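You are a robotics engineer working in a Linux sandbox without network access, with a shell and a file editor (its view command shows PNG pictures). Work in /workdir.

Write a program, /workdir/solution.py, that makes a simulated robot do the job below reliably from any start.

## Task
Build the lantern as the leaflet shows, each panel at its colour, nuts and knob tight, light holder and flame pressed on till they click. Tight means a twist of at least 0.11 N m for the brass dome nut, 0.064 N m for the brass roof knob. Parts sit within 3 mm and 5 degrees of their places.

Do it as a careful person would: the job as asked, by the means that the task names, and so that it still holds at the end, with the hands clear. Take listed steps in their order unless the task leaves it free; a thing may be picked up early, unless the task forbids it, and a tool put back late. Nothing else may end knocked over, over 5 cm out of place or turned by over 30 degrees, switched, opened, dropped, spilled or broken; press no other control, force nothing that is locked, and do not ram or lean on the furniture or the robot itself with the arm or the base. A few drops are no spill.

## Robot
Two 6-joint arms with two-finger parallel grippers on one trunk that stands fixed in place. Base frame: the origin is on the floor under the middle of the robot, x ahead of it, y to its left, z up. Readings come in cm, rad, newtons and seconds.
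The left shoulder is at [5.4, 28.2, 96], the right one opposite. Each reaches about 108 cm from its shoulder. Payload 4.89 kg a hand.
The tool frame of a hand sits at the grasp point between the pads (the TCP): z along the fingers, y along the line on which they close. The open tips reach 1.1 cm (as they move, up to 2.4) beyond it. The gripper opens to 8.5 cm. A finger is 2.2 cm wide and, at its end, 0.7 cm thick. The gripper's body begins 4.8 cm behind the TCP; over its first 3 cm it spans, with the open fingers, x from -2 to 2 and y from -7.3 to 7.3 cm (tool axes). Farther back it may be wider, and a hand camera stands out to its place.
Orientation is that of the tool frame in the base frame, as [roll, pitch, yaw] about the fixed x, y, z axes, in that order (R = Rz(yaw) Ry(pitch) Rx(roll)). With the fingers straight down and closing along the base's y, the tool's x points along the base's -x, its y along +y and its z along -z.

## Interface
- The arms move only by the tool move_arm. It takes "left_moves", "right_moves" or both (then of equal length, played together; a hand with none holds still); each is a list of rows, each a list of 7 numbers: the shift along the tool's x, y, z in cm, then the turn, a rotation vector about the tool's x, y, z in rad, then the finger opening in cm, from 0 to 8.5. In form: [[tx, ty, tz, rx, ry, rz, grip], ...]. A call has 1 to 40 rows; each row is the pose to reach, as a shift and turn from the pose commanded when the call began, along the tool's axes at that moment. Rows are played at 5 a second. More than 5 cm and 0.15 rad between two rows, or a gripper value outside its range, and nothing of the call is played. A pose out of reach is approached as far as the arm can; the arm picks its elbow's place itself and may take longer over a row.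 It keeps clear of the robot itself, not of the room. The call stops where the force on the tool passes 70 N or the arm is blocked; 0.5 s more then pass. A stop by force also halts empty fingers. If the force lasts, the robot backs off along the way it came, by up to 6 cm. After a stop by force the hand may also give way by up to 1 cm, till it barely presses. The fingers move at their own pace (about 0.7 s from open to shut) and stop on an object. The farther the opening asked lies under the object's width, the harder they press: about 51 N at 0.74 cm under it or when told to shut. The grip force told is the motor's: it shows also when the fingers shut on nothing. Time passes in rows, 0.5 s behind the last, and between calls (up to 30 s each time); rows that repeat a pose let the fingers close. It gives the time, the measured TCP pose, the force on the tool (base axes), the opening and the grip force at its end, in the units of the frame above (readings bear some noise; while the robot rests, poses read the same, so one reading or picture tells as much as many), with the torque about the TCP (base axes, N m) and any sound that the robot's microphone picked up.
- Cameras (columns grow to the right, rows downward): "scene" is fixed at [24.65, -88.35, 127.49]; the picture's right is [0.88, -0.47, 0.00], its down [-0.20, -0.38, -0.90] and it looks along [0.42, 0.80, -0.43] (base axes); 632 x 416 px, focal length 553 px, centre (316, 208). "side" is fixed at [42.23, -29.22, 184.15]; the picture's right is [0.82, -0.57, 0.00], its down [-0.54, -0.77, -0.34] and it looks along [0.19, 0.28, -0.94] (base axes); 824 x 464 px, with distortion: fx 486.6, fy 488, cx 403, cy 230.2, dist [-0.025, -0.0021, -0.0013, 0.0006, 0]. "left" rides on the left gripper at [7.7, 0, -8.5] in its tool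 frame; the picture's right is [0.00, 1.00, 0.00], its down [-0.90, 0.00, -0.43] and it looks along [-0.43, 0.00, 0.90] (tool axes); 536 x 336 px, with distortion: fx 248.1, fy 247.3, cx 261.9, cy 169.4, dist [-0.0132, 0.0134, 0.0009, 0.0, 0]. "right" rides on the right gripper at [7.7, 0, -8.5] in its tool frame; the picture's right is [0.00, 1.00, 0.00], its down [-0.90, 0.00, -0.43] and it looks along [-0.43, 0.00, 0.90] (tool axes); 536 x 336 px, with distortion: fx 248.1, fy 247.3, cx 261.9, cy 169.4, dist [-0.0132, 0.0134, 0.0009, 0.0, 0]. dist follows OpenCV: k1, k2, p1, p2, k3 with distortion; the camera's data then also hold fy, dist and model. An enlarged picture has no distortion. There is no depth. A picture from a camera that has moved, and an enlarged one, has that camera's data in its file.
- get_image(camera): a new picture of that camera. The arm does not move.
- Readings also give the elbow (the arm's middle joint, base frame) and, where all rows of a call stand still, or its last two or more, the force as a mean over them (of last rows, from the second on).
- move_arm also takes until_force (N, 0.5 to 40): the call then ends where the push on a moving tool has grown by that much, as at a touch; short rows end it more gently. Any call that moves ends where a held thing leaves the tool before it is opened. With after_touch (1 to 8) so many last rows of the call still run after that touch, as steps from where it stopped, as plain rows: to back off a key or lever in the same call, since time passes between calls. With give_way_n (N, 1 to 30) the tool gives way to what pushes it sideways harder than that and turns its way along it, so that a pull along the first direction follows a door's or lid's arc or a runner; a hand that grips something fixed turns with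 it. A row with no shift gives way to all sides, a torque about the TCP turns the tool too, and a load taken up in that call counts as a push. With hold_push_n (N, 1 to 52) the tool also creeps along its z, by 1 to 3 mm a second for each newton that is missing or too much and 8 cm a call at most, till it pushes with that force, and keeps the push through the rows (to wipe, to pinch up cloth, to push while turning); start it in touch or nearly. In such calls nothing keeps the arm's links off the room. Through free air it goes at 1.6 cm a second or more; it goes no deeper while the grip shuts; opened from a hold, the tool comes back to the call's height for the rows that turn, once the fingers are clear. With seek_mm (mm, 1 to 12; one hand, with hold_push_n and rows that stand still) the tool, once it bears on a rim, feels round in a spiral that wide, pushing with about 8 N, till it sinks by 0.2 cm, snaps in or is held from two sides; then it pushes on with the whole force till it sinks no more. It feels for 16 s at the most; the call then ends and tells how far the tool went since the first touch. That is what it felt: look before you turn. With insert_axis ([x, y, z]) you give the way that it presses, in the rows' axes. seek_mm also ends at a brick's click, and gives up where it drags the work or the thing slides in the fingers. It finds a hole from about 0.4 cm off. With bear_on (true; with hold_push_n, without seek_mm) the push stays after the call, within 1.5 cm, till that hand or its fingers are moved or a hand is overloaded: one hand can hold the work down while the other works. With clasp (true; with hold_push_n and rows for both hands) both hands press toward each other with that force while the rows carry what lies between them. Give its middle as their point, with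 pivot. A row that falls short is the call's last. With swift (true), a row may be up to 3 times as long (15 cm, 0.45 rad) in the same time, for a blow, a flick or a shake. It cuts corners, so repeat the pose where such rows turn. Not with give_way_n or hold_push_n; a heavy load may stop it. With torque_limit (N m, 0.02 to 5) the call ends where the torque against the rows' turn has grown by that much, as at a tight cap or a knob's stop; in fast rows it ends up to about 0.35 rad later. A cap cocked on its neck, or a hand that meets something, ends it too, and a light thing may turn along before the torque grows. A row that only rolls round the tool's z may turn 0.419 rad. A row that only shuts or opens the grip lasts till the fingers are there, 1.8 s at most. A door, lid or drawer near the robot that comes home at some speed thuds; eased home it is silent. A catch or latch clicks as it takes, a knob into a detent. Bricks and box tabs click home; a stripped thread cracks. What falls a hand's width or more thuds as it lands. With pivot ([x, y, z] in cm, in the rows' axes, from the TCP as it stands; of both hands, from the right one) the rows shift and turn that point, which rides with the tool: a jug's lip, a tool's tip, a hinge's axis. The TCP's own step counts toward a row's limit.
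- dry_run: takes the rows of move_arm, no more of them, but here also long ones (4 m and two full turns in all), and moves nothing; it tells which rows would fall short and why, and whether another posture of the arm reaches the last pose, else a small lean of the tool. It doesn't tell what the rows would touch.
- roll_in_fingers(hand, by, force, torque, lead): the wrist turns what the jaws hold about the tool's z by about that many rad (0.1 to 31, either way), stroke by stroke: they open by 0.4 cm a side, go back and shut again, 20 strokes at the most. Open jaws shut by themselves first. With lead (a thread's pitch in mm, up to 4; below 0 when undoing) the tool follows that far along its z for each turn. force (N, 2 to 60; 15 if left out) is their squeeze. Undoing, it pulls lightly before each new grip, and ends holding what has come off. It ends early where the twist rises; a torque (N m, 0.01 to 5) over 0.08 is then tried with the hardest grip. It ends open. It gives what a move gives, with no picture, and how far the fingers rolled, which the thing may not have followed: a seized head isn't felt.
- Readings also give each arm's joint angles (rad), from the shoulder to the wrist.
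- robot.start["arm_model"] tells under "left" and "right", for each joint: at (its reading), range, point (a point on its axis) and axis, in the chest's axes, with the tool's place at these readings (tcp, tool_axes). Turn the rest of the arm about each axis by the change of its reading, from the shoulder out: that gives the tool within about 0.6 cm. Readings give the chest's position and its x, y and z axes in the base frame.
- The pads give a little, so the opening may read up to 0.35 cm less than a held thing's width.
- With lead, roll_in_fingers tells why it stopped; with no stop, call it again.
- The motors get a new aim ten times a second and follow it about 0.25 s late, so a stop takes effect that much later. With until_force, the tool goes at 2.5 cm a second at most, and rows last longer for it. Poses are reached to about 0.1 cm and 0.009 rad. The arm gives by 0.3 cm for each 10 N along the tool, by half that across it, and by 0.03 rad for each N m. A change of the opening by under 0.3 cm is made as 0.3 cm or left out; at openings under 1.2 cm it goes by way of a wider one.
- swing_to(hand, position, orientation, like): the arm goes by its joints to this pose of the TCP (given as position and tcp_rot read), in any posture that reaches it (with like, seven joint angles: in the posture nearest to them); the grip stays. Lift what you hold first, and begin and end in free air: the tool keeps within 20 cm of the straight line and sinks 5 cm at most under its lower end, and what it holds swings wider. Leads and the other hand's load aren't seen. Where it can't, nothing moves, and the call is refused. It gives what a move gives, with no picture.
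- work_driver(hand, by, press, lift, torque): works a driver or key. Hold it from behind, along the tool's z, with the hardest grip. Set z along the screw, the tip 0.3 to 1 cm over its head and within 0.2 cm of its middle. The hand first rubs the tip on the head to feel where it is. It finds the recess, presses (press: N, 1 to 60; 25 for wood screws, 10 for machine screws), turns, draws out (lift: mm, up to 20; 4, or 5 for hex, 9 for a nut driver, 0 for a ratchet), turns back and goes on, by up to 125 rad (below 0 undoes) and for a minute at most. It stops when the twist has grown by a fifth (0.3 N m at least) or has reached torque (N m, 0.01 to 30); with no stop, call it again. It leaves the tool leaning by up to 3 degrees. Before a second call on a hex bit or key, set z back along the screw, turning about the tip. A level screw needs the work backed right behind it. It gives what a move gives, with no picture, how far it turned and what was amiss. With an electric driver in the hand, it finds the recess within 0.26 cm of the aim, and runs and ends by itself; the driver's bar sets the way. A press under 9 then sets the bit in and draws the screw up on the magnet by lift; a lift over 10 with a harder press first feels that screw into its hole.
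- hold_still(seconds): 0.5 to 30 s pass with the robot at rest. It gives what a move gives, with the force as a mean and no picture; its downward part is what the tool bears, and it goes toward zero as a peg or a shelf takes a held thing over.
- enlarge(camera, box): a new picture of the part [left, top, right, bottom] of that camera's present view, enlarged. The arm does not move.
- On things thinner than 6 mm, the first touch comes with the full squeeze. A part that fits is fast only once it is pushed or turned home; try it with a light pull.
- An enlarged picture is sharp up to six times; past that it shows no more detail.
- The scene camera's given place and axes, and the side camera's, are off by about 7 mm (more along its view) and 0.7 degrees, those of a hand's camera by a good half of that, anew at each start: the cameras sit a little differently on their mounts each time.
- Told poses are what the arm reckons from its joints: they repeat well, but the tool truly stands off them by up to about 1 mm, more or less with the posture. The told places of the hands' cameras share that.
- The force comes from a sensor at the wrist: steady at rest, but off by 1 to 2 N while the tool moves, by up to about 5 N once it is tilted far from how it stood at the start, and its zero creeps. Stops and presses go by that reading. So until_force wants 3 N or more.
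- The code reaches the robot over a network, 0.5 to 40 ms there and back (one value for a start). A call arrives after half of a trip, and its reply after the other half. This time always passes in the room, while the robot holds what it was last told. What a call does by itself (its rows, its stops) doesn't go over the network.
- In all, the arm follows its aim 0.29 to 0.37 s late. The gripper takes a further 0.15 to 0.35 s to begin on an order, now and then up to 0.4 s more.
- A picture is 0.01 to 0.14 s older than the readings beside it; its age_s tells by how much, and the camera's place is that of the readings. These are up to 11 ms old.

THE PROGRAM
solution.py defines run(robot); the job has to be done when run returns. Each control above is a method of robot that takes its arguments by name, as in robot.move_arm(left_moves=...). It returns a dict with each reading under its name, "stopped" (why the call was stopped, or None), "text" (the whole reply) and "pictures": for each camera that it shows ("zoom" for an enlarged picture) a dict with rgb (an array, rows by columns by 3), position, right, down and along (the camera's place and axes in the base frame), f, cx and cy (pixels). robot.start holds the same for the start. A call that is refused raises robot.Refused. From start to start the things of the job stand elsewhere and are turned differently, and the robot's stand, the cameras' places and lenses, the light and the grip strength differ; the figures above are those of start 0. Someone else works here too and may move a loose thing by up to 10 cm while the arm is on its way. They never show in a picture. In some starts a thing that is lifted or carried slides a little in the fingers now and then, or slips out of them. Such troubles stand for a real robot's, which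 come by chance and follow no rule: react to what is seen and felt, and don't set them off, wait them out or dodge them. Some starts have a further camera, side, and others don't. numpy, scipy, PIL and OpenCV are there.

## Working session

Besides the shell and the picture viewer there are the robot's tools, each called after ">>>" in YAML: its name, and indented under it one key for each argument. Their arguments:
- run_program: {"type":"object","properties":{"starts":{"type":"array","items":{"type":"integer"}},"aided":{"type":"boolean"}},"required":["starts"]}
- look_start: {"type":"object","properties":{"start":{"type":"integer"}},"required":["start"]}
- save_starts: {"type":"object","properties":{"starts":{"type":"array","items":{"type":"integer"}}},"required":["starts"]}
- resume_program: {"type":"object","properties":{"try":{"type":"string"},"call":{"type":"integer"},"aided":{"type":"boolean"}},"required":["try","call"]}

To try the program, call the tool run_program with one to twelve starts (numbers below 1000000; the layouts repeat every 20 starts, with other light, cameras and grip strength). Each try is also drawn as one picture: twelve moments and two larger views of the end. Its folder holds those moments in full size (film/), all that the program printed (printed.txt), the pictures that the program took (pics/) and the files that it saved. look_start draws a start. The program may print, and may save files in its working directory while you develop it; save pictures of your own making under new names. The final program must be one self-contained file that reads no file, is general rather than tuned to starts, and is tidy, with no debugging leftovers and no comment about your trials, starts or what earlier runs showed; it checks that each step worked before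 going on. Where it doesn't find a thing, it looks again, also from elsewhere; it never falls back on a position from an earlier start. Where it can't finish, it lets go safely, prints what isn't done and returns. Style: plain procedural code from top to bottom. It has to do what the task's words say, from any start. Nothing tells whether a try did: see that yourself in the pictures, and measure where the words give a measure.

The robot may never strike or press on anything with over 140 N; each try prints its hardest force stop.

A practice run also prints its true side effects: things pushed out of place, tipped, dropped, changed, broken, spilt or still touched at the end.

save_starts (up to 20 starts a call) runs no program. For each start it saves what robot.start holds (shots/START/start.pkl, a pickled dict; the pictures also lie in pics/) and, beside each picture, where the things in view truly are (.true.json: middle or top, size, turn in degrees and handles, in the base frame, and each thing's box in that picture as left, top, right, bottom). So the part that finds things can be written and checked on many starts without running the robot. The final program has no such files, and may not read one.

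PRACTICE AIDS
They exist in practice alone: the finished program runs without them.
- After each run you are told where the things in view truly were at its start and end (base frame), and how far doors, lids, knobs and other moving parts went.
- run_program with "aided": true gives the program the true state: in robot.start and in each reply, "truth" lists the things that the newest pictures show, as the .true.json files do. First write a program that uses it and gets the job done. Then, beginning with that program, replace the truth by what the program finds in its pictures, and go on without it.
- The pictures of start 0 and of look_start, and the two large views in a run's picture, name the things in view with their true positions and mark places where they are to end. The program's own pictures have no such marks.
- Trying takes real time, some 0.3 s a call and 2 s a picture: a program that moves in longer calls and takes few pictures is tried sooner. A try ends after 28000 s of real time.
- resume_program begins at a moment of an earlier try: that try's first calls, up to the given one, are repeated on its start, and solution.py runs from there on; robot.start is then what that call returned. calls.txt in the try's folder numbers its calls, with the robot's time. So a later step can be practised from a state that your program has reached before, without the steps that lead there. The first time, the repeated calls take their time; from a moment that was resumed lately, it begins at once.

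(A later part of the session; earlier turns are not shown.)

```bash
cd /workdir && sed -n 1,420p src/handle.py
```

```text
# ---------------------------------------------------------------- getting about

BODY = [box((-5.4, 0), 3.0, (-11.7, -8.0)), box((0, 9.5), 1.7, (-11.3, -8.0)), box(3.8, 3.8, (-16.0, -10.0)),
        box(5.0, 5.0, (-30.0, -16.0))]  # the hand behind its knuckles, in tool axes
JOINT_RADIUS = 5.5
TABLE_SIDE = 60.0                       # the table's half-width
LOW = 5.0                               # a load this high over the trays clears all but the tall parts
OUTWARD = {'left': vec(0, 1, 0), 'right': vec(0, -1, 0)}


def hand_boxes(width):
    """Corners of boxes, in tool axes, that cover the hand at this opening; the two pads come first."""
    y, tip = width / 2, tip_reach(width)
    finger = box(1.15, (y, y + 0.9), (tip - 3.9, tip)), box(1.8, (y, y + 3.0), (-4.8, tip - 3.6))
    return np.array([piece * (1, side, 1) for piece in finger for side in (1, -1)] + [box(2.0, 6.5 + 0.1 * width, (-10.0, -4.8))] + BODY)


def filled(pieces):
    """Points all through the boxes round these pieces."""
    grids = [np.meshgrid(*[np.linspace(low, high, int((high - low) / 1.3) + 2) for low, high in zip(piece.min(0), piece.max(0))])
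             for piece in pieces]
    return np.concatenate([np.stack(grid, -1).reshape(-1, 3) for grid in grids])


def obstacles():
    """Points on the leaflet, the lantern and the tall loose parts."""
    leaflet = [S['leaflet'] + (z / 2, y, z) for y in range(-22, 23, 2) for z in range(0, 28, 2)]
    return np.concatenate([leaflet, apply(S['base'], filled(RIM + RODS + S['built'])), *S['things'].values()])


def box_gap(boxes, points):
    gaps = np.maximum(0, np.maximum(boxes.min(1)[:, None] - points, points - boxes.max(1)[:, None]))
    return float(np.sqrt((gaps ** 2).sum(2).min()))


def hand_gap(G, width, points):
    """How far a hand with its tool at G stays from these points."""
    return box_gap(hand_boxes(width), apply(inv(G), points))


def clearance(hand, G, width, points):
    """How far hand and wrist stay from these points, from what stands beside the table and, the pads apart, from its top."""
    joints = posture(hand, G)[3]
    beside = np.maximum(TABLE_SIDE - np.abs(joints[:, 1] - S['leaflet'][1]), joints[:, 2] - TABLE - 14).min()
    wrist = min(np.linalg.norm(points - joints[:, None], axis=2).min(), joints[:, 2].min() - TRAY - 2.5, beside) - JOINT_RADIUS
    return min(hand_gap(G, width, points), wrist, apply(G, hand_boxes(width)[2:])[..., 2].min() - TRAY)


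def within_reach(hand, T):
    """T with the fingers tipped away from the shoulder as far as it takes to get there."""
    axis = np.cross(level(bearing(T[:3, 3] - S['shoulder', hand])), UP)
    tipped = [shifted(T, np.r_[0, 0, 0, a * axis]) for a in np.arange(0, 0.9, 0.05)]
    return next((M for M in tipped if posture(hand, M)[0] > 0.6), tipped[-1])


def skyline():
    return TABLE + max(piece[:, 2].max() for piece in RODS + S['built'])


def safe_height(hand, T):
    """The TCP height at which the hand, turned like T, and its load pass over everything."""
    lowest_point = (np.r_[hand_boxes(0.0), hand_boxes(8.5)] @ T[2, :3]).min() - 1.3
    if S['held', hand]:
        kind, H = S['held', hand]
        lowest_point = min(lowest_point, lowest(kind, T @ H) - T[2, 3] - 3.0)
    return skyline() - lowest_point


def above(hand, T, height=0.0):
    """A pose over T in which the hand and its load clear everything."""
    M = T
    for _ in range(2):
        height = max(T[2, 3], height, safe_height(hand, M))
        M = within_reach(hand, at_height(T, height))
    return M


def keep_low(hand, T):
    """Takes a load toward T close over the table, where it has not far to fall, while the way is clear. True if it gets there."""
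    (kind, H), start, tall, base = S['held', hand], S['aim', hand], obstacles(), S['base'][:3, 3]
    if lowest(kind, start @ H) > TRAY + LOW + 1.5:
        return False
    direct = norm((T[:3, 3] - base)[:2]) > 9 and lowest(kind, T @ H) < TRAY + LOW + 1.5
    stop = T[:3, 3] if direct else base + (-3, np.copysign(16.5, start[1, 3] - base[1]), 0)
    legs = [raised(G, TRAY + LOW - lowest(kind, G @ H)) for G in (start, frame(stop, start[:3, :3]), frame(stop, T[:3, :3]))]
    way = []
    for A, B in zip([legs[0]] + legs, legs):
        poses = between(hand, A, B, 1.5, 0.14)
        clear = [reachable(hand, G) and lowest(kind, G @ H) > TRAY + LOW - 2 and clearance(hand, G, opening(hand), tall) > 1.5
                 and box_gap(corners_of(kind)[None], apply(inv(G @ H), tall)) > 2.0 for G in poses]
        way += poses[:(clear + [False]).index(False)][-1:]
        if not all(clear):
            direct = False
            break
    if way:
        go(hand, *way)
    return direct


def travel(hand, T, grip=None, alone=True):
    """Up, across and down to T. Unless the hands are to meet, the other one gets out of the way first."""
    if alone:
        park(OTHER[hand])
    if not (S['held', hand] and keep_low(hand, T)):
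        start = S['aim', hand]
        height = max(safe_height(hand, M) for M in [start] + between(hand, start, T, 200, 0.3))
        if start[2, 3] < height - 0.2:
            go(hand, above(hand, start, height))
        go(hand, above(hand, T, height), grip=grip)
    if norm(S['aim', hand] - T) > 0.01:
        go(hand, T)


def park(hand):
    """Takes a hand to its own side; with a load it stays over the table."""
    place = S['leaflet'] - (14, 0, 0) + 34 * OUTWARD[hand] if S['held', hand] else vec(50, 0, 0) + 49 * OUTWARD[hand]
    home = within_reach(hand, at_height(down(place), 108))
    if norm(S['aim', hand] - home) > 0.5:
        travel(hand, home, alone=False)


def lower(hand, distance, limit=4.0, step=0.3, way=-UP):
    """Goes straight down, or along way, until something is felt. Returns how much of the distance is left."""
    goal = S['aim', hand][:3, 3] + distance * way
    for _ in range(int(np.ceil(distance / step / 40))):
        start = S['aim', hand]
        left = (goal - start[:3, 3]) @ way
        shifts = np.linspace(0, left, int(abs(left) / step) + 2)[1:41]
        if play(hand, [frame(d * way) @ start for d in shifts], until_force=limit)['stopped']:
            break
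    return float((goal - tcp(hand)[:3, 3]) @ way)


def settle(hand, T, tolerance=0.04):
    """Works off what the hand, or the foot of its load, is left beside where the pose T would have it, and a wide load's turn."""
    kind, H = S['held', hand] or (None, np.eye(4))
    for n in range(7):
        now, aim = tcp(hand), S['aim', hand]
        askew = kind and n < 3 and size_of(kind) * np.abs(rotvec(T[:3, :3] @ now[:3, :3].T) * (0.4, 0.4, 1)).max() > 0.06
        miss = (T - now if askew else (T - now) @ H)[:3, 3] * (1, 1, 0)
        if askew:
            S['aim', hand] = frame(aim[:3, 3], now[:3, :3])
        elif norm(miss) < tolerance:
            break
        there = frame(aim[:3, 3] + miss, (T if askew else aim)[:3, :3])
        play(hand, [raised(there, 0.2), there])


def ease(hand):
    """Lifts the hand until it no longer presses."""
    for _ in range(4):
        if force(hand)[2] > 2.5:
            play(hand, [raised(S['aim', hand], 0.03 * force(hand)[2])] * 2)
    S['aim', hand] = frame(tcp(hand)[:3, 3], S['aim', hand][:3, :3])


def set_fingers(hand, width):
    S['grip', hand] = min(8.5, width)
    play(hand, [S['aim', hand]] * 3)


def let_go(hand, spare=1.2):
    if S['held', hand]:
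        part_with(hand)
    set_fingers(hand, opening(hand) + spare)


# ---------------------------------------------------------------- looking for things

# Expected errors of a pose, and how far the edges are sought in each round when it is only roughly known.
FIRM, LOOSE, ASKEW = (0.3, 0.3, 0.15, 0.01, 0.01, 0.03), (0.6, 0.6, 0.5, 0.06, 0.06, 0.25), (0.6, 0.6, 0.6, 0.3, 0.3, 0.3)
COARSE = (0.8, 0.6, 0.4, 0.25, 0.15, 0.08, 0.05)
LOOK_ALIKES = ('flame', 'nut', 'knob')
# Where the hands look from: x and y from where the base stood, and the height.
LOOKOUTS = {'right': [(-8, -27, 104), (-17, -36, 106), (2, -32, 100), (-14, -6, 106), (-14, 20, 104), (-10, -52, 106)],
            'left': [(-13, 32, 110), (-20, 22, 110), (-4, 34, 104), (-18, 44, 108), (-12, 6, 106)]}
SPACES = {'right': [(-14, -30, 106), (-10, -48, 106), (-14, 4, 106)], 'left': [(-12, 6, 106), (-16, 20, 108)]}


def lookout(hand, place):
    return within_reach(hand, down(S['leaflet'] * (1, 1, 0) - (14.5, 0, 0) + place))


def lookouts(kind):
    """Hands and tool poses from which to survey the table, beginning where this part is laid out."""
    if 'leaflet' not in S:
        return [('right', down(p)) for p in ((62, -14, 110), (72, -20, 104), (58, -30, 112), (62, 0, 108))]
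    hands = ('left', 'right') if kind in ('post', *SIDES) else ('right', 'left')
    return [(hand, lookout(hand, place)) for hand in hands for place in LOOKOUTS[hand]]


def hand_for(p):
    """The hand that is to look closely at this place: the right one, unless the left gets there more easily."""
    slack = {hand: posture(hand, down(p + 8 * UP))[0] for hand in OTHER}
    return 'right' if slack['right'] > min(2.0, slack['left']) else 'left'


def alike(kind):
    return LOOK_ALIKES if kind in LOOK_ALIKES else (kind,)


def is_loose(kind, T):
    """False for parts of the lantern, drawings on the leaflet, places out of reach, and where nothing would bear a part."""
    if 'leaflet' not in S:
        return True
    p, high = middle(kind, T), lowest(kind, T) - TABLE
    if np.abs(apply(inv(S['base']), p)[:2]).max() < 7:
        borne = high > 1.3 or size_of(kind) > 5
    else:
        borne = -0.8 < high < 3.4 and abs(p[1] - S['leaflet'][1]) < TABLE_SIDE - 2
    on_leaflet = p[0] > S['leaflet'][0] + (3.5 if S['attempt'] else -1.0) and abs(p[1] - S['leaflet'][1]) < 22
    built = any(norm(p - middle(other, S['base'] @ P)) < 1.8 for other, P in S['done'] if other in alike(kind))
    return borne and not (on_leaflet or built) and posture(hand_for(p), down(p))[0] > -12


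def take_stock(view, kinds):
    """Notes where tall parts stand, as the hands have to keep clear of them."""
    for kind in kinds:
        found = [T for score, T in detect(view, kind, STANDING[kind], on_level(view, view['centre'], GROUND), 24)
                 if score > 0.45 and is_loose(kind, T) and (kind != 'roof' or score > 0.55 and gleam(T, [view]) > 0.55)]
        for n, T in enumerate(found[:4 if kind == 'post' else 1]):
            S['things'][kind, n] = apply(T, filled([corners_of(kind)]))


def strike_off(kind, T):
    """Forgets where a part stood that is about to be taken; of a post, the pin that it stood on remains."""
    for (other, n), points in list(S['things'].items()):
        if other == kind and (kind != 'post' or norm(points.mean(0) - middle(kind, T)) < 2.5):
            del S['things'][kind, n]
            if kind == 'post':
                S['things']['pin', n] = vec(*points.mean(0)[:2], TRAY) + box(0.4, 0.4, (0, 2))


def survey(hand, T):
    """A wide view from this pose."""
    travel(hand, T, grip=None if S['held', hand] else 8.5)
    view = look(hand)
    S.setdefault(('grey', hand), table_grey([view]))
    if hand == 'right' and ('roof', 0) in S['things']:
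        take_stock(view, ['roof'])
    return view


def likely(view, kind, centre, radius, least):
    """The few poses round centre in which the view seems most to show the part. After trouble it may lie anyhow, also on the lantern."""
    fallen = (S['attempt'] > 0 or least < 0.4) and 'leaflet' in S
    rests = [T for group in (STANDING, LYING, FALLEN, ON_EDGE, PROPPED)[:5 if fallen else 2] for T in group.get(kind, [])]
    areas = [(vec(*centre[:2], GROUND), radius, 3)]
    if fallen and norm((S['base'][:3, 3] - centre)[:2]) < radius + 5:
        areas += [(apply(S['base'], z * UP), 4, 1) for z in (BASE_FLOOR, 4.2, FRAME_TOP)]
    found = []
    for place, reach, count in areas:
        hits = [(score - 0.1 * norm((middle(kind, T) - centre)[:2]) / radius, T)
                for score, T in detect(view, kind, rests, place, reach) if score > least and is_loose(kind, T)]
        found += sorted(hits, key=lambda hit: -hit[0])[:count]
    return [T for _, T in sorted(found, key=lambda hit: -hit[0])]


def spot(kind, least):
    """Yields likely poses of a loose part: first near where it was last, then wherever a hand's camera can see."""
    if S['last'] is not None:
        last, p = S['last'], middle(kind, S['last'])
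        hand = hand_for(p)
        if lowest(kind, last) < TRAY + 2.5:
            yield raised(last, (GROUND - lowest(kind, last)) * (norm((p - S['base'][:3, 3])[:2]) > 9))
        for yaw in (0.0, 1.6, -1.6):
            T = above(hand, down(p, bearing(p - S['shoulder', hand]) + yaw), skyline() + 9)
            yield from likely(survey(hand, T), kind, p, 13, least)
        yield last
    for hand, T in lookouts(kind):
        view = survey(hand, T)
        yield from likely(view, kind, on_level(view, view['centre'], GROUND), 26, least)


def rests_near(kind, floor, half, views):
    """Fits the part, in each way that it can rest, within half of a point of the floor. Gives how well each suits, and its pose."""
    small, found = kind in LOOK_ALIKES, []
    ways = [(FALLEN, LOOSE)] if small else [(rests, ASKEW) for rests in (STANDING, FALLEN, ON_EDGE, PROPPED)]
    for rests, spread in [(STANDING, LOOSE), (LYING, ASKEW)] + ways:
        for _, T in match(views, kind, rests[kind], floor, half)[:1 + (small or rests is PROPPED)] if kind in rests else ():
            share, T = measure(kind, T, views, spread, COARSE)
            usual = (0.04 if small else 0.1) * (rests is STANDING and spread is LOOSE)
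            found.append(((share + agreement(kind, T, views) + usual) * (share > 0.25), T))
    return found


def identify(kind, guess, half, views):
    """The rest of the part, within half of the guess, that suits these views best. Returns how sure that is, and the pose."""
    z = lowest(kind, guess)
    quality, T = max([(0.0, guess)] + rests_near(kind, vec(*middle(kind, guess)[:2], z), half, views), key=lambda f: f[0])
    p = middle(kind, T)
    if any(rival > quality and norm((middle(other, P) - p)[:2]) < 1.25
           for other in alike(kind) if other != kind for rival, P in rests_near(other, vec(*p[:2], z), 1.2, views)):
        return 0.0, T
    if kind == 'post':
        T = turned_over(kind, T) if T[2, 2] < 0 else T
        T = measure(kind, by_notches(T, views), views, LOOSE)[1] if T[2, 2] > 0.85 else T
    if kind == 'roof' and T[2, 2] > 0.9 and gleam(T, views) < 0.3:
        quality -= 0.5
    if kind == 'nut' and T[2, 2] > 0.9 and shows_bore(T, views):
        T = measure(kind, turned_over(kind, T), views, LOOSE)[1]
    if norm(T[:3, 2] - UP) * min(size_of(kind), 7) < (0.5 if kind in SIDES or kind in LOOK_ALIKES else 0.25):
        T = frame(middle(kind, T) - middle(kind, flatten(T))) @ flatten(T)
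    return quality, by_strip(kind, T, views) if kind in SIDES and T[2, 2] < 0.97 else T


def examine(kind, guess, half):
    """Measures a part, which is within half of the guess, from close by. Returns how sure that is, its pose and the views."""
    p = middle(kind, guess)
    hand, views = hand_for(p), []
    for yaw in (QUARTER, 0.0):
        travel(hand, above(hand, down(p, yaw)), grip=None if S['held', hand] else 8.5)
        views.append(look(hand, p, size_of(kind) + half))
    return *identify(kind, guess, half, views), views


def locate(kind):
    """Finds a loose part. Returns its pose and close views of it."""
    for least, enough in ((0.45, 0.9), (0.32, 0.75)):
        tried, best = [], (enough, None, None)
        for guess in spot(kind, least):
            if all(norm(middle(kind, guess) - p) > 1.0 for p in tried):
                tried.append(middle(kind, guess))
                quality, T, views = examine(kind, guess, max(2.2, 0.6 * size_of(kind)))
                quality -= 0.1 * sum(norm(G[:3, 3] - middle(kind, T)) < size_of(kind) + 3 for G in S['failed'][1:])
                if quality > best[0] and is_loose(kind, T):
                    best = quality, T, views
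                if best[0] > 1.1:
                    break
        if best[1] is not None:
            return best[1:]
    raise Trouble('the %s is not to be found' % kind)


def calibrate(hand, kind, floor=None):
    """Finds how the hand's camera really sits, from views all round of one part, which may stand at a known height. Returns its pose."""
    for guess in spot(kind, 0.4):
        target = middle(kind, guess)
        ahead = bearing(target - S['shoulder', hand])
        views = []
        for yaw, lean in ((1.5, 0), (1.2, 0.4), (0, 0.45), (-1.2, 0.4), (-1.5, 0), (0, 0)):
            T = down(target, ahead + yaw, lean)
            T[:3, 3] -= T[:3, 2] * (safe_height(hand, T) + 0.5 - target[2]) / np.cos(lean)
            travel(hand, within_reach(hand, T))
            views.append(look(hand, target, size_of(kind) + 0.5))
        matches = match(views[-1:], kind, STANDING[kind], vec(*target[:2], guess[2, 3]), 2.0)
        start = at_height(matches[0][1] if matches else guess, floor or GROUND)
        x, share = fit(MODELS[kind], lambda x, view: inv(view['told'] @ shifted(np.eye(4), x)) @ shifted(start, np.r_[x[6:9], 0, 0, x[9]]),
                       [0.4] * 3 + [0.01] * 3 + [1.0, 1.0, 0.002 if floor else 0.4, 0.15], views, (1.4, 1.2, 1.0, 0.8, 0.6, 0.4, 0.25, 0.15, 0.1, 0.06))
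        if share > 0.5:
            S['fix', hand] = shifted(np.eye(4), x)
            return shifted(start, np.r_[x[6:9], 0, 0, x[9]])
    raise Trouble('the %s is not to be found' % kind)


# ---------------------------------------------------------------- choosing a grip

# Where a standing part is gripped: its width there, and the height of the fingertips over its foot.
GRIPS = {'holder': (4.5, 0.3), 'light': (3.8, 1.0), 'flame': (1.28, 0.3), 'post': (2.2, 7.8), 'frame': (3.81, -0.2),
         'nut': (1.75, 0.3), 'roof': (2.36, 2.9), 'knob': (2.2, 0.6)}
# A part on its side: its width, how far from its foot it is gripped, and the tilt from which it rights itself when stood up.
SIDE_GRIPS = {'flame': (1.28, 0.8, 0.2), 'nut': (1.75, 1.1, 0.25), 'knob': (2.2, 1.7, 0.05), 'light': (3.8, 1.4, 0.5),
              'post': (2.2, 9.5, 0.0), 'roof': (7.38, 0.9, 0.7)}
# A panel by its faces: the lean of the fingers in its plane, and how far aside and how high their tips are.
FACE_GRIPS = [(0, 0, 7.9), (0.3, -1.2, 8.0), (0.6, -2.3, 8.1), (0, 1.8, 9.0), (0, 0, 9.8), (1.05, 2.0, 5.5), (0.9, 2.0, 5.5), (1.2, 2.0, 5.5),
              (QUARTER, 2.0, 5.0), (2.1, 2.0, 4.5), (2.6, 1.5, 3.6), (np.pi, 0, 4.0), (np.pi, 0, 2.2), (0.6, 1.5, 8.0)]
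BESIDE_PANEL = np.concatenate([filled([box(1.1, (3.9, 6.1), (0, POST_HEIGHT)), box(0.3, (4.7, 5.3), (0, ROD_TOP - BASE_FLOOR))]) * (1, side, 1)
                               for side in (1, -1)])                    # its posts and their rods, in a panel's frame
MOST_LEAN = 1.05                        # beyond this the hand's body would touch the table
PANEL_WIDTH = 8.6                       # a little more than the jaws open by themselves
WEDGED = 8.57                           # open jaws that read more than this still have a panel between them


def tips_at(p, yaw, lean, width):
    """The tool pose that puts the middle of the fingertips at p."""
    return down(p, yaw, lean) @ frame((0, 0, -tip_reach(width)))


def face_grips():
    """Costs and tool poses, in a panel's frame, of the grips on its faces."""
    return [(0.08 * n, tips_at((0, -side * y, z), camera * side * QUARTER, camera * lean, 0.3))
            for n, (lean, y, z) in enumerate(FACE_GRIPS) for side in ((1, -1) if y else (1,)) for camera in (1, -1)]


def edge_grips(kind, T):
    """Costs and tool poses that put one fingertip on the top beside a flat panel, and the other just over it."""
    floor, grips = TABLE if lowest(kind, T) < TABLE + 3 else lowest(kind, T), []
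    for side, along in ((side, along) for side in (1, -1) for along in (0, -3, 3)):
        near, far = (apply(T, (0, side * y, PANEL_HEIGHT / 2 + along)) for y in (PANEL_WIDTH / 2, -PANEL_WIDTH / 2))
        across, tilt = level(bearing(far - near)), np.arcsin(np.clip((far[2] + 0.65 - floor) / 8.5, 0.08, 0.6))
        R = rot(tilt * np.cross(across, UP))
        centre = vec(*near[:2], floor) - 0.5 * across + R @ (4.25 * across)
        grips += [(2 * tilt + 0.3 * abs(near[2] - floor) + 0.1 * abs(along), frame(centre, R) @ tips_at((0, 0, 0), bearing(across) + a, 0, 8.5))
                  for a in (QUARTER, -QUARTER)]
    return grips


def rubbing(T, G):
    """Tool poses that rub the lower fingertip along the top against the flat panel at T, and lay the other one down beyond it."""
    side = np.sign(G[2, 1])
    across, tilt = level(bearing(side * G[:3, 1])), np.arcsin(abs(G[2, 1]))
    tip = frame(apply(G, (0, -4.25 * side, tip_reach(8.5))))
    along = apply(inv(T), tip[:3, 3])[2]
    near, far = sorted((apply(T, (0, y, along)) - tip[:3, 3] for y in (PANEL_WIDTH / 2, -PANEL_WIDTH / 2)), key=across.dot)
    way, turn = 0.7 + max(0.0, near[2]) * np.tan(tilt), 0.02 + tilt - np.arcsin(np.clip(far[2] - 0.3, 0, 5) / 8.5)
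    return [shifted(tip, np.r_[(way + 0.8 * t) * across, turn * np.clip(1.6 * t - 0.5, 0, 1) * np.cross(UP, across)]) @ inv(tip) @ G
            for t in np.linspace(0, 1, 26)]


def side_grips(kind, T, yaw):
    """Ways to grip a part that has fallen with its foot toward yaw: leaning over its head to stand it up, or else just to move it."""
    (width, along, slack), tilt = SIDE_GRIPS[kind], float(np.arccos(np.clip(T[2, 2], -1, 1)))
    P = frame(R=rz(yaw + np.pi) @ rot([0, tilt, 0]))
    P = frame(middle(kind, T) - middle(kind, P)) @ P
    best, p = np.clip(tilt - MOST_LEAN - slack, 0, 0.6), apply(P, along * UP)
    p[2] = max(lowest(kind, P) + 0.12, p[2] - 1.8)
    small = kind in LOOK_ALIKES and tilt < 2.8
    leans = [(lean, camera) for lean in {best, 0.0, 0.35, -0.35, 0.7, -0.6, 0.9, -0.9} for camera in (1, -1)]
```

```bash
cd /workdir && sed -n 420,831p src/handle.py
```

```text
    leans = [(lean, camera) for lean in {best, 0.0, 0.35, -0.35, 0.7, -0.6, 0.9, -0.9} for camera in (1, -1)]
    grips = [(2 * abs(skew) + 0.2 * abs(lean - best) + 1.2 * (tilt - lean > MOST_LEAN + slack + 0.01 or camera < 0 and kind != 'post'), P,
              tips_at(p + 1.1 * abs(np.sin(lean)) * UP, yaw + skew + np.pi * (camera < 0), camera * lean, width), width)
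             for lean, camera in leans for skew in (0, 0.15, -0.15) + (0.4, -0.4, 0.7, -0.7) * small]
    length, p = np.ptp(corners_of(kind)[:, 2]), vec(*middle(kind, P)[:2], p[2])
    return grips + [(2.2 + 0.3 * abs(lean), P, tips_at(p + 1.1 * abs(np.sin(lean)) * UP, yaw + camera * QUARTER, lean, length), length)
                    for lean, camera in leans if small]                 # by its ends


def ways_to_grip(kind, T):
    """The ways to close the fingers on a part at rest: (cost, the part's pose, the tool's pose, the width gripped)."""
    if kind in SIDES:
        by_faces = [(cost, T, T @ G, 0.3) for cost, G in face_grips()] if abs(T[2, 0]) < 0.92 else []
        return by_faces + [(cost + 2, T, G, PANEL_WIDTH) for cost, G in edge_grips(kind, T) if abs(T[2, 0]) > 0.85]
    if T[2, 2] < 0.85 and kind in SIDE_GRIPS:
        ends = [T, turned_over(kind, T)] if kind == 'post' and T[2, 2] < 0.15 else [T]
        return [grip for P in ends for turn in (np.arange(12) * np.pi / 6 if P[2, 2] < -0.97 else [0])
                for grip in side_grips(kind, P, bearing(-P[:3, 2]) + turn)]
    width, height = GRIPS[kind]
    if kind == 'frame':
        return [(0.0, T, T @ tips_at(5.1 * level(a) + height * UP, a + b, 0, width), width) for a in SIDES.values() for b in (QUARTER, -QUARTER)]
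    yaws = SIDES.values() if kind in ('post', 'roof') else np.arange(24) * np.pi / 12
    return [(abs(lean), T, T @ tips_at((height + 0.9 * abs(lean)) * UP, a, lean, width), width) for a in yaws for lean in (0, 0.4, -0.4, 0.75, -0.75)]


def is_ready(hand, kind, H, goals):
    """Whether a part that sits in this hand at H can be brought straight to one of the goals. The left hand sets only panels."""
    if kind in SIDES:
        suits = H[2, 2] < -0.8 and hand_gap(inv(H), 1.5, BESIDE_PANEL) > 0.1
    else:
        slid = kind in LOOK_ALIKES and apply(inv(H), tip_reach(1.5) * UP)[2] > GRIPS[kind][1] + 0.6
        suits = hand == 'right' and H[2, 2] < -0.95 and not slid
    return suits and any(reachable(hand, raised(T @ inv(H), 2.5)) for T in goals)


def detour(hand, kind, H, width, goals):
    """The cost of the handling that is still needed with a part that sits in this hand at H."""
    if is_ready(hand, kind, H, goals):
        return 0.1 * min(abs(posture(hand, T @ inv(H))[2]) for T in goals)
    if kind in SIDES:
        giving = apply(inv(H), filled(hand_boxes(width)))
        return 1.5 if hand == 'left' and all(hand_gap(G, 2.4, giving) > 0.3 for _, G in face_grips()[:2]) else 3.5
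    return 1.5 + 0.3 * (hand == 'left')


def way_out(G):
    """The direction from which the fingers come: from above, unless they close aslant."""
    return UP if abs(G[2, 1]) < 0.05 else -G[:3, 2]


def choose_grip(kind, T, views, goals):
    """The grip that leaves most room and least work. Returns the hand, the part's pose, the tool's, the width and the opening, or None."""
    floor, tall = lowest(kind, T), obstacles()
    rooms = [room(view, vec(*middle(kind, T)[:2], floor + 0.6), size_of(kind) + 4, (kind, T)) for view in views]
    options = [(cost + detour(hand, kind, inv(G) @ P, width, goals) + 0.05 * abs(posture(hand, G)[2]) + 0.5 * max(0, G[:3, 2] @ OUTWARD[hand])
                + sum(norm(G - other) < 1.0 for other in S['failed']), hand, P, G, width)
               for cost, P, G, width in ways_to_grip(kind, T) for hand in OTHER if G[2, 2] < 0.05 and reachable(hand, G, frame(3 * way_out(G)) @ G)]
    least, best = np.inf, None
    for cost, hand, P, G, width in sorted(options, key=lambda option: option[0]):
        for spare in (1.4, 0.7) if cost < least else ():
            gap = min(8.5, width + spare)
            lows = [G] + (rubbing(P, G)[-1:] if width == PANEL_WIDTH else [])
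            free = min(clearance(hand, frame(d * way_out(G)) @ M, gap, tall) for M in lows for d in (0, 3, 7, 11))
            tips = np.concatenate([apply(M, filled(hand_boxes(gap)[:2])) for M in lows])
            tips = tips[tips[:, 2] < floor + 1.8]
            bare = np.mean([np.clip(distance(tips).min(), -0.7, 0.7) for distance in rooms]) if len(tips) else 0.7
            total = cost + 0.4 * (1.4 - spare) + 0.7 - bare + 1.5 * max(0, 0.8 - free) + 2.0 * (bare < 0.05 and len(S['failed']) > 0)
            if total < least and (free > 0.3 and bare > -0.25 * len(S['failed']) if width == PANEL_WIDTH else free > 0.05):
                least, best = total, (hand, P, G, width, gap)
    return best


# ---------------------------------------------------------------- taking, handing over and putting down

def is_slack(hand, kind):
    """Whether the fingers press on nothing. The tea light is held too gently to tell."""
    return kind != 'light' and S['now'][hand + '_gripper_force'] < 2.0


def close_on(hand, kind, T, G, width):
    """Shuts the fingers on the part at T. The hand is near G, and the pads draw the part in line with them."""
    for squeeze in (8.2, 7.9, 7.6) if width == PANEL_WIDTH else [width - 0.14 if kind == 'light' else 0.0]:      # the tea light's shell is thin
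        set_fingers(hand, squeeze)
        if S['now'][hand + '_gripper_force'] > 15:
            break
    if abs(opening(hand) - width) > (0.8 if width == PANEL_WIDTH else 0.27) or is_slack(hand, kind):
        raise Trouble('the fingers did not close on the %s' % kind)
    miss, H, tips = inv(tcp(hand)) @ G, inv(G) @ T, frame(tip_reach(width) * UP)
    if abs(H[1, 2]) < 0.9:
        H = tips @ frame(R=rot(np.arcsin(H[1, 2]) * unit(np.cross((0, 1, 0), H[:3, 2])))) @ inv(tips) @ H
    S['held', hand] = kind, frame(miss[:3, 3] * (1, 0, 1), rot(rotvec(miss[:3, :3]) * (0, 1, 0))) @ H
    S['width', hand] = opening(hand)


def straddle(hand, kind, T):
    """Gets the fingers round a flat panel's edges; pressing on the top spreads them. Returns the poses of the panel and the tool."""
    poses = rubbing(T, S['aim', hand])
    go(hand, poses[0], step=0.2)
    play(hand, poses[:1] * 8 + poses, hold_push_n=16 + force(hand)[2])
    G = tcp(hand)
    across = level(bearing(G[:3, 1]))
    return frame(((apply(G, tip_reach(8.5) * UP) - middle(kind, T)) @ across) * across) @ T, G


def hand_with_room(path, width, tall):
    """A hand that can follow these tool poses, coming down to the first and going up from the last, or None."""
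    poses = path + [raised(G, d) for G in (path[0], path[-1]) for d in (4, 8, 12)]
    return next((hand for hand in ('right', 'left') if reachable(hand, *poses) and all(clearance(hand, G, width, tall) > 0.05 for G in poses)), None)


def drag(kind, T, views):
    """Draws a flat panel under the fingertips over bare top, toward the open table in front of the lantern."""
    p, tall, body = middle(kind, T), obstacles(), apply(T, filled([corners_of(kind)]))
    rooms = [room(view, p, 22, (kind, T)) for view in views + [look(views[0]['camera'])]]
    turns, options = bearing(S['base'][:3, 0]) + np.arange(24) * np.pi / 12, []
    for shift in (d * level(a) for a in turns for d in (3.5, 7)):
        covered = [np.mean(np.max([distance(body + t * shift) for distance in rooms], 0) < 0.5) for t in (0.3, 0.7, 1.15)]
        cost = 10 * sum(covered) + max(0, 10 - np.linalg.norm(tall - p - shift - 7 * UP, axis=1).min()) \
            + 0.15 * norm(np.abs(p + shift - S['leaflet'] + (26.5, 0, 0))[:2] - (0, 13)) + max(0, S['leaflet'][0] - 28 - p[0] - shift[0])
        for q in apply(T, [(0, y, z) for y in (-2.8, 0, 2.8) for z in (2, 6, 10)]):
            tried = sum(norm(apply(G, 2.4 * UP) - q - shift) < 2.5 for G in S['failed'])
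            options.append((cost + tried + 0.3 * norm(q - p - 3 * unit(shift)) + 0.7 * (q[2] - p[2]), q + 0.15 * UP, shift))
    for _, q, shift in sorted(options, key=lambda option: option[0])[:60]:
        for G in (tips_at(q + 1.1 * abs(np.sin(lean)) * UP, yaw, lean, 2.0) for lean in (0, 0.4, -0.4) for yaw in turns[::3]):
            hand = hand_with_room([frame(t * shift) @ G for t in (0, 0.5, 1)], 2.0, tall)
            if hand:
                S['failed'].append(frame(shift) @ G)
                travel(hand, raised(G, 3.0), grip=2.0)
                push = max(1.0, 5 + force(hand)[2])
                if lower(hand, 3.8, 3.0, 0.25) < 1.6:
                    play(hand, [frame(t * shift) @ S['aim', hand] for t in np.linspace(-0.3, 1, 30).clip(0)], hold_push_n=push)
                    S['last'] = frame(shift) @ T
                return True
    return False


def nudge(kind, T):
    """Pushes a part that the fingers cannot get round aside with their tips, rather to where there is more room."""
    p, tall, options = middle(kind, T), obstacles(), []
    turns = bearing(S['base'][:3, 0]) + np.arange(24) * np.pi / 12
    for way in map(level, turns[::2]):
        behind = vec(*p[:2], lowest(kind, T) + 0.15) + (((apply(T, corners_of(kind)) - p) @ way).min() - 1.5) * way
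        space = box_gap(corners_of(kind)[None], apply(inv(T), tall - 2.5 * way))
        cost = sum(norm(apply(G, 2.4 * UP) - behind) < 1.5 for G in S['failed']) - min(space, 4) - 3 * way[0] * (p[0] < S['leaflet'][0] - 25)
        options += [(cost + abs(lean), tips_at(behind + 1.1 * abs(np.sin(lean)) * UP, yaw, lean, 0), way)
                    for yaw in turns for lean in (0, 0.4, -0.4, 0.8, -0.8)]
    for _, G, way in sorted(options, key=lambda option: option[0]):
        hand = hand_with_room([frame(d * way) @ G for d in (0, 0.8, 1.6)], 0.0, tall)
        if hand:
            S['failed'].append(G)
            travel(hand, raised(G, 3.0), grip=0.0)
            if lower(hand, 3.4, 3.0, 0.25) < 1.2:
                go(hand, raised(S['aim', hand], 0.1))
                lower(hand, 2.8, way=way)
            return True
    return False


def take(kind, T, views, goals):
    """Grips a part that was just measured, with whichever hand suits, and lifts it a little."""
    strike_off(kind, T)
    S['last'] = T
    choice, flat = choose_grip(kind, T, views, goals), kind in SIDES and abs(T[2, 0]) > 0.85
    shift = (choice is None or (len(S['failed']) + 1) % (3 if flat else 4) == 0) and not (kind in ('post', *SIDES) and T[2, 2] > 0.97)
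    if shift and (drag(kind, T, views) if flat else nudge(kind, T)) or choice is None:
        raise Trouble('the %s lies where no hand can take it' % kind)
    hand, T, G, width, gap = choice
    S['failed'].append(G)
    out, pads = way_out(G), apply(G, np.concatenate(hand_boxes(gap)[:2]))
    rest = 0.8 + (apply(T, corners_of(kind)) @ out).max() - (pads @ out).min()
    S['around'] = [(look(views[0]['camera']), middle(kind, T), (kind, T))] if kind in SIDE_GRIPS else []
    travel(hand, above(hand, frame(rest * out) @ G), grip=gap)
    go(hand, frame(rest * out) @ G)
    sight = [look(hand, apply(G, (0, 0, 2)), min(size_of(kind), 5) + 1)]
    share, now = measure(kind, T, sight, FIRM)
    if share < 0.25 or norm(now[:3, 3] - T[:3, 3]) > 0.5:
        raise Trouble('the %s is no longer where it was seen' % kind)
    now = measure(kind, now, views + sight * 2, FIRM, (0.2, 0.15, 0.08, 0.05))[1]
    deeper = 0.45 if pads[:, 2].min() < lowest(kind, T) + 0.15 and kind != 'frame' else 0.0      # then the tips feel for the top
    T, G = (frame(middle(kind, now) - middle(kind, T)) @ M for M in (T, G))
    settle(hand, frame(rest * out) @ G, 0.06)
    short = lower(hand, (S['aim', hand] - G)[:3, 3] @ out + deeper, 3.0, 0.2 if deeper else 0.35, -out)
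    if short > deeper + max(0.0, lowest(kind, T) - pads[:, 2].min()) + min(0.15 + 0.15 * len(S['failed']), 0.7):
        raise Trouble('something is in the way of the fingers at the %s' % kind)
    if deeper or short > 0.15:
        go(hand, raised(S['aim', hand], 0.1))
    if width == PANEL_WIDTH:
        T, G = straddle(hand, kind, T)
    close_on(hand, kind, T, G, width)
    if lower(hand, 3.0, 4.0 if kind in LOOK_ALIKES else 25.0, 0.5, UP) > 1.5:
        let_go(hand)
        raise Trouble('the %s is stuck' % kind)
    S['failed'].pop()


def check_hold(hand, least=0.3):
    """Measures how the load sits in the fingers now; it may have slid down or tipped in them. Of a panel, only the edge would show."""
    kind, H = S['held', hand]
    if opening(hand) < S['width', hand] - 0.25 or is_slack(hand, kind):
        raise Trouble('the %s slipped out of the fingers' % part_with(hand))
    if kind in SIDES:
        return H
    view = look(hand, middle(kind, tcp(hand) @ H), size_of(kind) + 1.0, past_load=False)
    pivot = frame((0, 0, 1.5), rot([0, np.arctan2(-tcp(hand)[2, 0], -tcp(hand)[2, 2]), 0]))      # its z is the way that things slide

    def refit(slide, tip, spread, reaches, bonus):
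        def sits(x):
            return pivot @ shifted(frame(slide * UP, rot([0, tip, 0])), x) @ inv(pivot) @ H

        x, share = fit(MODELS[kind], lambda x, view: inv(eye(view)) @ view['tool'] @ sits(x), spread, [view], reaches)
        return share + bonus, share, sits(x * (1, 0, 1, 1, 1, 1))      # the pads keep it centred

    slides = np.arange(0, min(3.0, size_of(kind)), 0.7)
    tries = [refit(0, 0, (0.005, 0.15, 0.04, 0.005, 0.012, 0.02), COARSE[3:], 0.12)]
    if tries[0][1] < 0.75:
        tries += [refit(slide, 0, (0.005, 0.15, 0.5, 0.005, 0.012, 0.02), COARSE[1:], 0) for slide in slides]
    if kind in ('post', *LOOK_ALIKES) and max(share for _, share, _ in tries) < 0.4:
        tries += [refit(slide, tip, (0.05, 0.15, 0.5, 0.005, 0.15, 0.02), COARSE[1:], -0.1) for slide in slides[::2] for tip in (0, 0.15, -0.15)]
    _, share, now = max(tries, key=lambda t: t[0])
    if share < least:
        raise Trouble('the %s does not sit in the fingers as it should' % kind)
    S['held', hand] = kind, now if share > 0.3 else H
    return S['held', hand][1]


def bring(hand, T, least=0.3):
    """Lowers the load to 2.5 over the pose T, looking how it sits. Returns the tool pose that would put it at T."""
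    go(hand, raised(T @ inv(check_hold(hand, least)), 2.5))
    G = T @ inv(check_hold(hand, least))
    go(hand, raised(G, 2.5))
    return G


def ways_to_set_down(kind, H):
    """Costs and orientations of the tool that stand the load up, or else lay it down with its head to the robot."""
    angle = np.arctan2(H[0, 2], -H[2, 2])
    upright, flat = (np.clip(a, -MOST_LEAN, MOST_LEAN) for a in (-angle, np.copysign(QUARTER, angle) - angle))
    leans = [(0.0, -angle)] * int(abs(angle) < MOST_LEAN or kind == 'post') + [(4.0, flat), (7.0, flat / 2)]
    if kind in SIDE_GRIPS and MOST_LEAN < abs(angle) < MOST_LEAN + SIDE_GRIPS[kind][2] + 0.12:
        leans.append((0.3, upright))
    if abs(H[1, 2]) > 0.9:              # held by its ends
        leans = [(4.0, 0.0)]
    turns = [(cost, down((0, 0, 0), yaw, lean)) for cost, lean in leans for yaw in np.arange(-np.pi, np.pi, np.pi / 10)]
    return [(cost + (G @ H)[0, 2] * (cost > 1) + 0.1 * abs(bearing(-G[:3, 0])), G) for cost, G in turns]


def open_spaces(hand):
    """Yields wide views, with a point to begin at and the part that is gone from them: first the one from over where the load lay."""
    if S['around']:
        yield S['around'].pop()
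    for place in SPACES[hand]:
        yield survey(hand, lookout(hand, place)), lookout(hand, place)[:3, 3], None


def free_place(hand):
    """A pose in which the load rests on a bare piece of top, back from the table's edge, that the right hand can get at."""
    (kind, H), tall, best = S['held', hand], obstacles(), (np.inf, None)
    ways = ways_to_set_down(kind, H)
    for view, point, gone in open_spaces(hand):
        centre = vec(*point[:2], TRAY)
        distance = room(view, centre, 30, gone)
        spots = ground(centre, 16, 1.0, TRAY).reshape(-1, 3)
        spots = spots[(spots[:, 0] > S['leaflet'][0] - 30.5) & (abs(spots[:, 1] - S['leaflet'][1]) < 45) & (distance(spots) > 1.0)]
        back, aside, from_lantern = *np.abs(spots - S['leaflet']).T[:2], np.linalg.norm(spots - S['base'][:3, 3], axis=1)
        awkward = 0.02 * np.linalg.norm(spots - centre, axis=1) + 0.06 * np.maximum(0, back - 23) + 0.05 * np.maximum(0, aside - 33)
        options = []
        for cost, G in ways if len(spots) else ():
            G = frame(-vec(*middle(kind, G @ H)[:2], lowest(kind, G @ H))) @ G
            load, body = apply(G @ H, filled([corners_of(kind)])), apply(G, filled(hand_boxes(opening(hand) + 1.2)))
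            if apply(G, hand_boxes(opening(hand) + 1.2)[2:])[..., 2].min() < 0:
                continue
            bare = np.min([distance(spots + (*xy, 0)) - margin for points, margin in ((load, 3.5), (body[body[:, 2] < 3.5], 0.8))
                           for xy in np.unique(np.round(points[:, :2]), axis=0)], 0)
            costs = cost + awkward + 1.5 * np.maximum(0, -bare) - 0.2 * np.minimum(bare, 2) + 0.12 * (1 + G[2, 2]) * np.maximum(0, 22 - from_lantern)
            options += [(c, frame(p) @ G, p) for c, p in zip(costs, spots)]
        for cost, G, p in sorted(options, key=lambda option: option[0]):
            if cost > best[0]:
                break
            if reachable(hand, G, raised(G, 10), spare=1.0) and reachable('right', down(p + 11 * UP), spare=2.5) and \
                    np.linalg.norm((tall - p)[:, :2], axis=1).min() > 5 and clearance(hand, raised(G, 1), opening(hand) + 1.2, tall) > 1.0:
                best = cost, G @ H
        if best[0] < 1.5 + min(cost for cost, _ in ways):
            break
    if best[1] is None:
        raise Trouble('there is no free place to put the %s' % kind)
    return best[1]


def set_down(hand):
    """Puts the load on a free place, upright if the grip allows."""
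    kind = S['held', hand][0]
    check_hold(hand, 0)
    T = free_place(hand)
    travel(hand, raised(T @ inv(S['held', hand][1]), LOW))
    bring(hand, T, 0)
    lower(hand, 5.0, 3.0, 0.25)
    let_go(hand)
    go(hand, raised(S['aim', hand] @ frame((0, 0, -5.0 if kind == 'post' else -3.5)), 0.5))


def meeting(giver, goals):
    """Where the other hand can take over a panel. Returns the panel's pose, the grip on it and tool poses to see its faces from."""
    (kind, H), taker, tall = S['held', giver], OTHER[giver], obstacles()
    giving = apply(inv(H), filled(hand_boxes(opening(giver) + 0.5)))
    grips = sorted(((cost + detour(taker, kind, inv(G), 0.3, goals) + sum(norm(G - other) < 1.0 for other in S['failed']), G)
                    for cost, G in face_grips() if (H @ G)[2, 2] > -0.6 and hand_gap(G, 2.4, giving) > 0.3), key=lambda grip: grip[0])
    swings = [np.zeros(3)] + [a * level(b) for a in (0.3, 0.6, 0.9) for b in np.arange(8) * np.pi / 4]
    places = [(0.03 * back + 0.04 * up, vec(S['leaflet'][0] - back, S['base'][1, 3] + 14.5, skyline() + up)) for back in (19, 23, 27) for up in (2, 5, 9)]
    options = []
    for cost, grip in grips[:4]:
        for swing in swings:
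            for yaw in np.arange(12) * np.pi / 6:
                P = frame(R=rot(swing)) @ down((0, 0, 0), yaw) @ inv(grip)
                gives, takes = (P @ inv(H))[:3, 2], (P @ grip)[:3, 2]
                strain = 1.5 * norm(swing) + 2 * max(0, gives[2] + 0.4) + (gives - takes) @ OUTWARD[giver] - 0.3 * gives[0]
                options += [(cost + strain + extra, frame(p - middle(kind, P)) @ P, grip) for extra, p in places]
    for _, P, grip in sorted(options, key=lambda option: option[0]):
        own, G = [P @ inv(H) @ frame((0, 0, -d)) for d in (0, 10)], P @ grip
        if not (reachable(giver, *own, spare=1.0) and reachable(taker, G, G @ frame((0, 0, -7)), spare=1.0)):
            continue
        other = apply(P, giving)
        sights = [V for V in (G @ frame((0, 0, -7), rz(a)) for a in (QUARTER, -QUARTER))
                  if V[:3, 0] @ own[0][:3, 2] > -0.5 and reachable(taker, V) and abs(posture(taker, V)[2] - posture(taker, G)[2]) < 2
                  and clearance(taker, V, 2.4, other) > 1.5]
        if sights and min(clearance(giver, M, opening(giver), tall) for M in own) > 2 and min(clearance(taker, M, 2.4, tall) for M in [G] + sights) > 2:
            return P, grip, sights
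    raise Trouble('the hands cannot meet to pass the %s panel' % kind)


def rock_off(hand):
    """Frees jaws that hold a panel by its edges while the other hand has it. They open no wider, so they are drawn off, rocking."""
    start, squeeze, tips = S['aim', hand], S['grip', hand], frame(tip_reach(8.5) * UP)
    set_fingers(hand, 8.5)
    try:
        for _ in range(2):
            play(hand, [S['aim', hand] @ tips @ frame(-0.04 * k * UP, rot([0, 0.15 * np.sin(k * np.pi / 4), 0])) @ inv(tips) for k in range(1, 41)])
            if opening(hand) < WEDGED:
                break
    finally:
        if opening(hand) > WEDGED:
            S['held', OTHER[hand]] = None
            go(hand, start, grip=squeeze)
            raise Trouble('the panel stays wedged in the %s hand' % hand)


def hand_over(giver, goals, anyway=True):
    """Shows a panel to the other hand, which takes it over unless it may as well stay where it is."""
    kind, H, taker = S['held', giver][0], check_hold(giver), OTHER[giver]
    T, grip, sights = meeting(giver, goals)
    near = T @ grip @ frame((0, 0, -7))
    aside = frame(22 * OUTWARD[taker]) @ near
    S['failed'].append(grip)
    travel(giver, T @ inv(H))
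    travel(taker, aside, grip=2.4, alone=False)
    T, views = tcp(giver) @ check_hold(giver), []
    try:
        go(taker, near)
        for V in sights + [near]:
            go(taker, V)
            views.append(look(taker, middle(kind, T), 7.5))
            views[-1]['fingers'] += [apply(inv(eye(views[-1])) @ tcp(giver), piece) for piece in finger_shapes(opening(giver))]
        pads = frame(apply(tcp(giver), (0, 0, 1.5)), tcp(giver)[:3, :3])
        for tips in ((0,), (0.2, -0.2, 0.4, -0.4)):
            guesses = [raised(pads @ frame(R=rot([0, tip, 0])) @ inv(pads) @ T, -slide) for tip in tips for slide in (0, 1, 2, 3)]
            share, P = max((measure(kind, guess, views, ASKEW, COARSE) for guess in guesses), key=lambda m: m[0])
            if share > 0.6:
                break
        if share < 0.35:
            raise Trouble('the %s panel is not in the %s hand as it should be' % (kind, giver))
        righted = by_strip(kind, P, views)
        S['held', giver] = kind, inv(tcp(giver)) @ righted
        if righted is not P or is_ready(giver, *S['held', giver], goals) and not anyway:
            S['failed'].pop()
            return
        if hand_gap(P @ grip, 2.4, apply(tcp(giver), filled(hand_boxes(opening(giver))))) < 0.1:
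            raise Trouble('the %s panel has slid in the fingers' % kind)
        go(taker, P @ grip @ frame((0, 0, -5.5)))
        if lower(taker, 5.5, way=(P @ grip)[:3, 2]) > 1.0:
            raise Trouble('something is in the way of the fingers at the %s panel' % kind)
        close_on(taker, kind, P, P @ grip, 0.3)
        S['failed'].pop()
        if S['width', giver] > 7:
            rock_off(giver)
        let_go(giver, 2.0)
    finally:
        if S['held', taker]:
            go(giver, S['aim', giver] @ frame((0, 0, -10)))
            park(giver)
        else:
            set_fingers(taker, 2.4)
            go(taker, near, aside)


def carrier():
    return next((hand for hand in OTHER if S['held', hand]), None)


def fetch(kind, goals):
    """Gets a part into a hand so that it can be brought to one of the goals. After trouble it is looked at, or now and then gripped anew."""
    anew = carrier() and (S['attempt'] % 3 == 0 or kind in SIDES)
    for _ in range(8):
        hand = carrier()
        if not hand:
            take(kind, *locate(kind), goals)
        elif is_ready(hand, *S['held', hand], goals) and not anew:
            return
        elif kind in SIDES:
            hand_over(hand, goals, S['attempt'] % 3 == 0)
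        else:
            set_down(hand)
        anew = False
    raise Trouble('the %s does not come to sit right in the hand' % kind)
```

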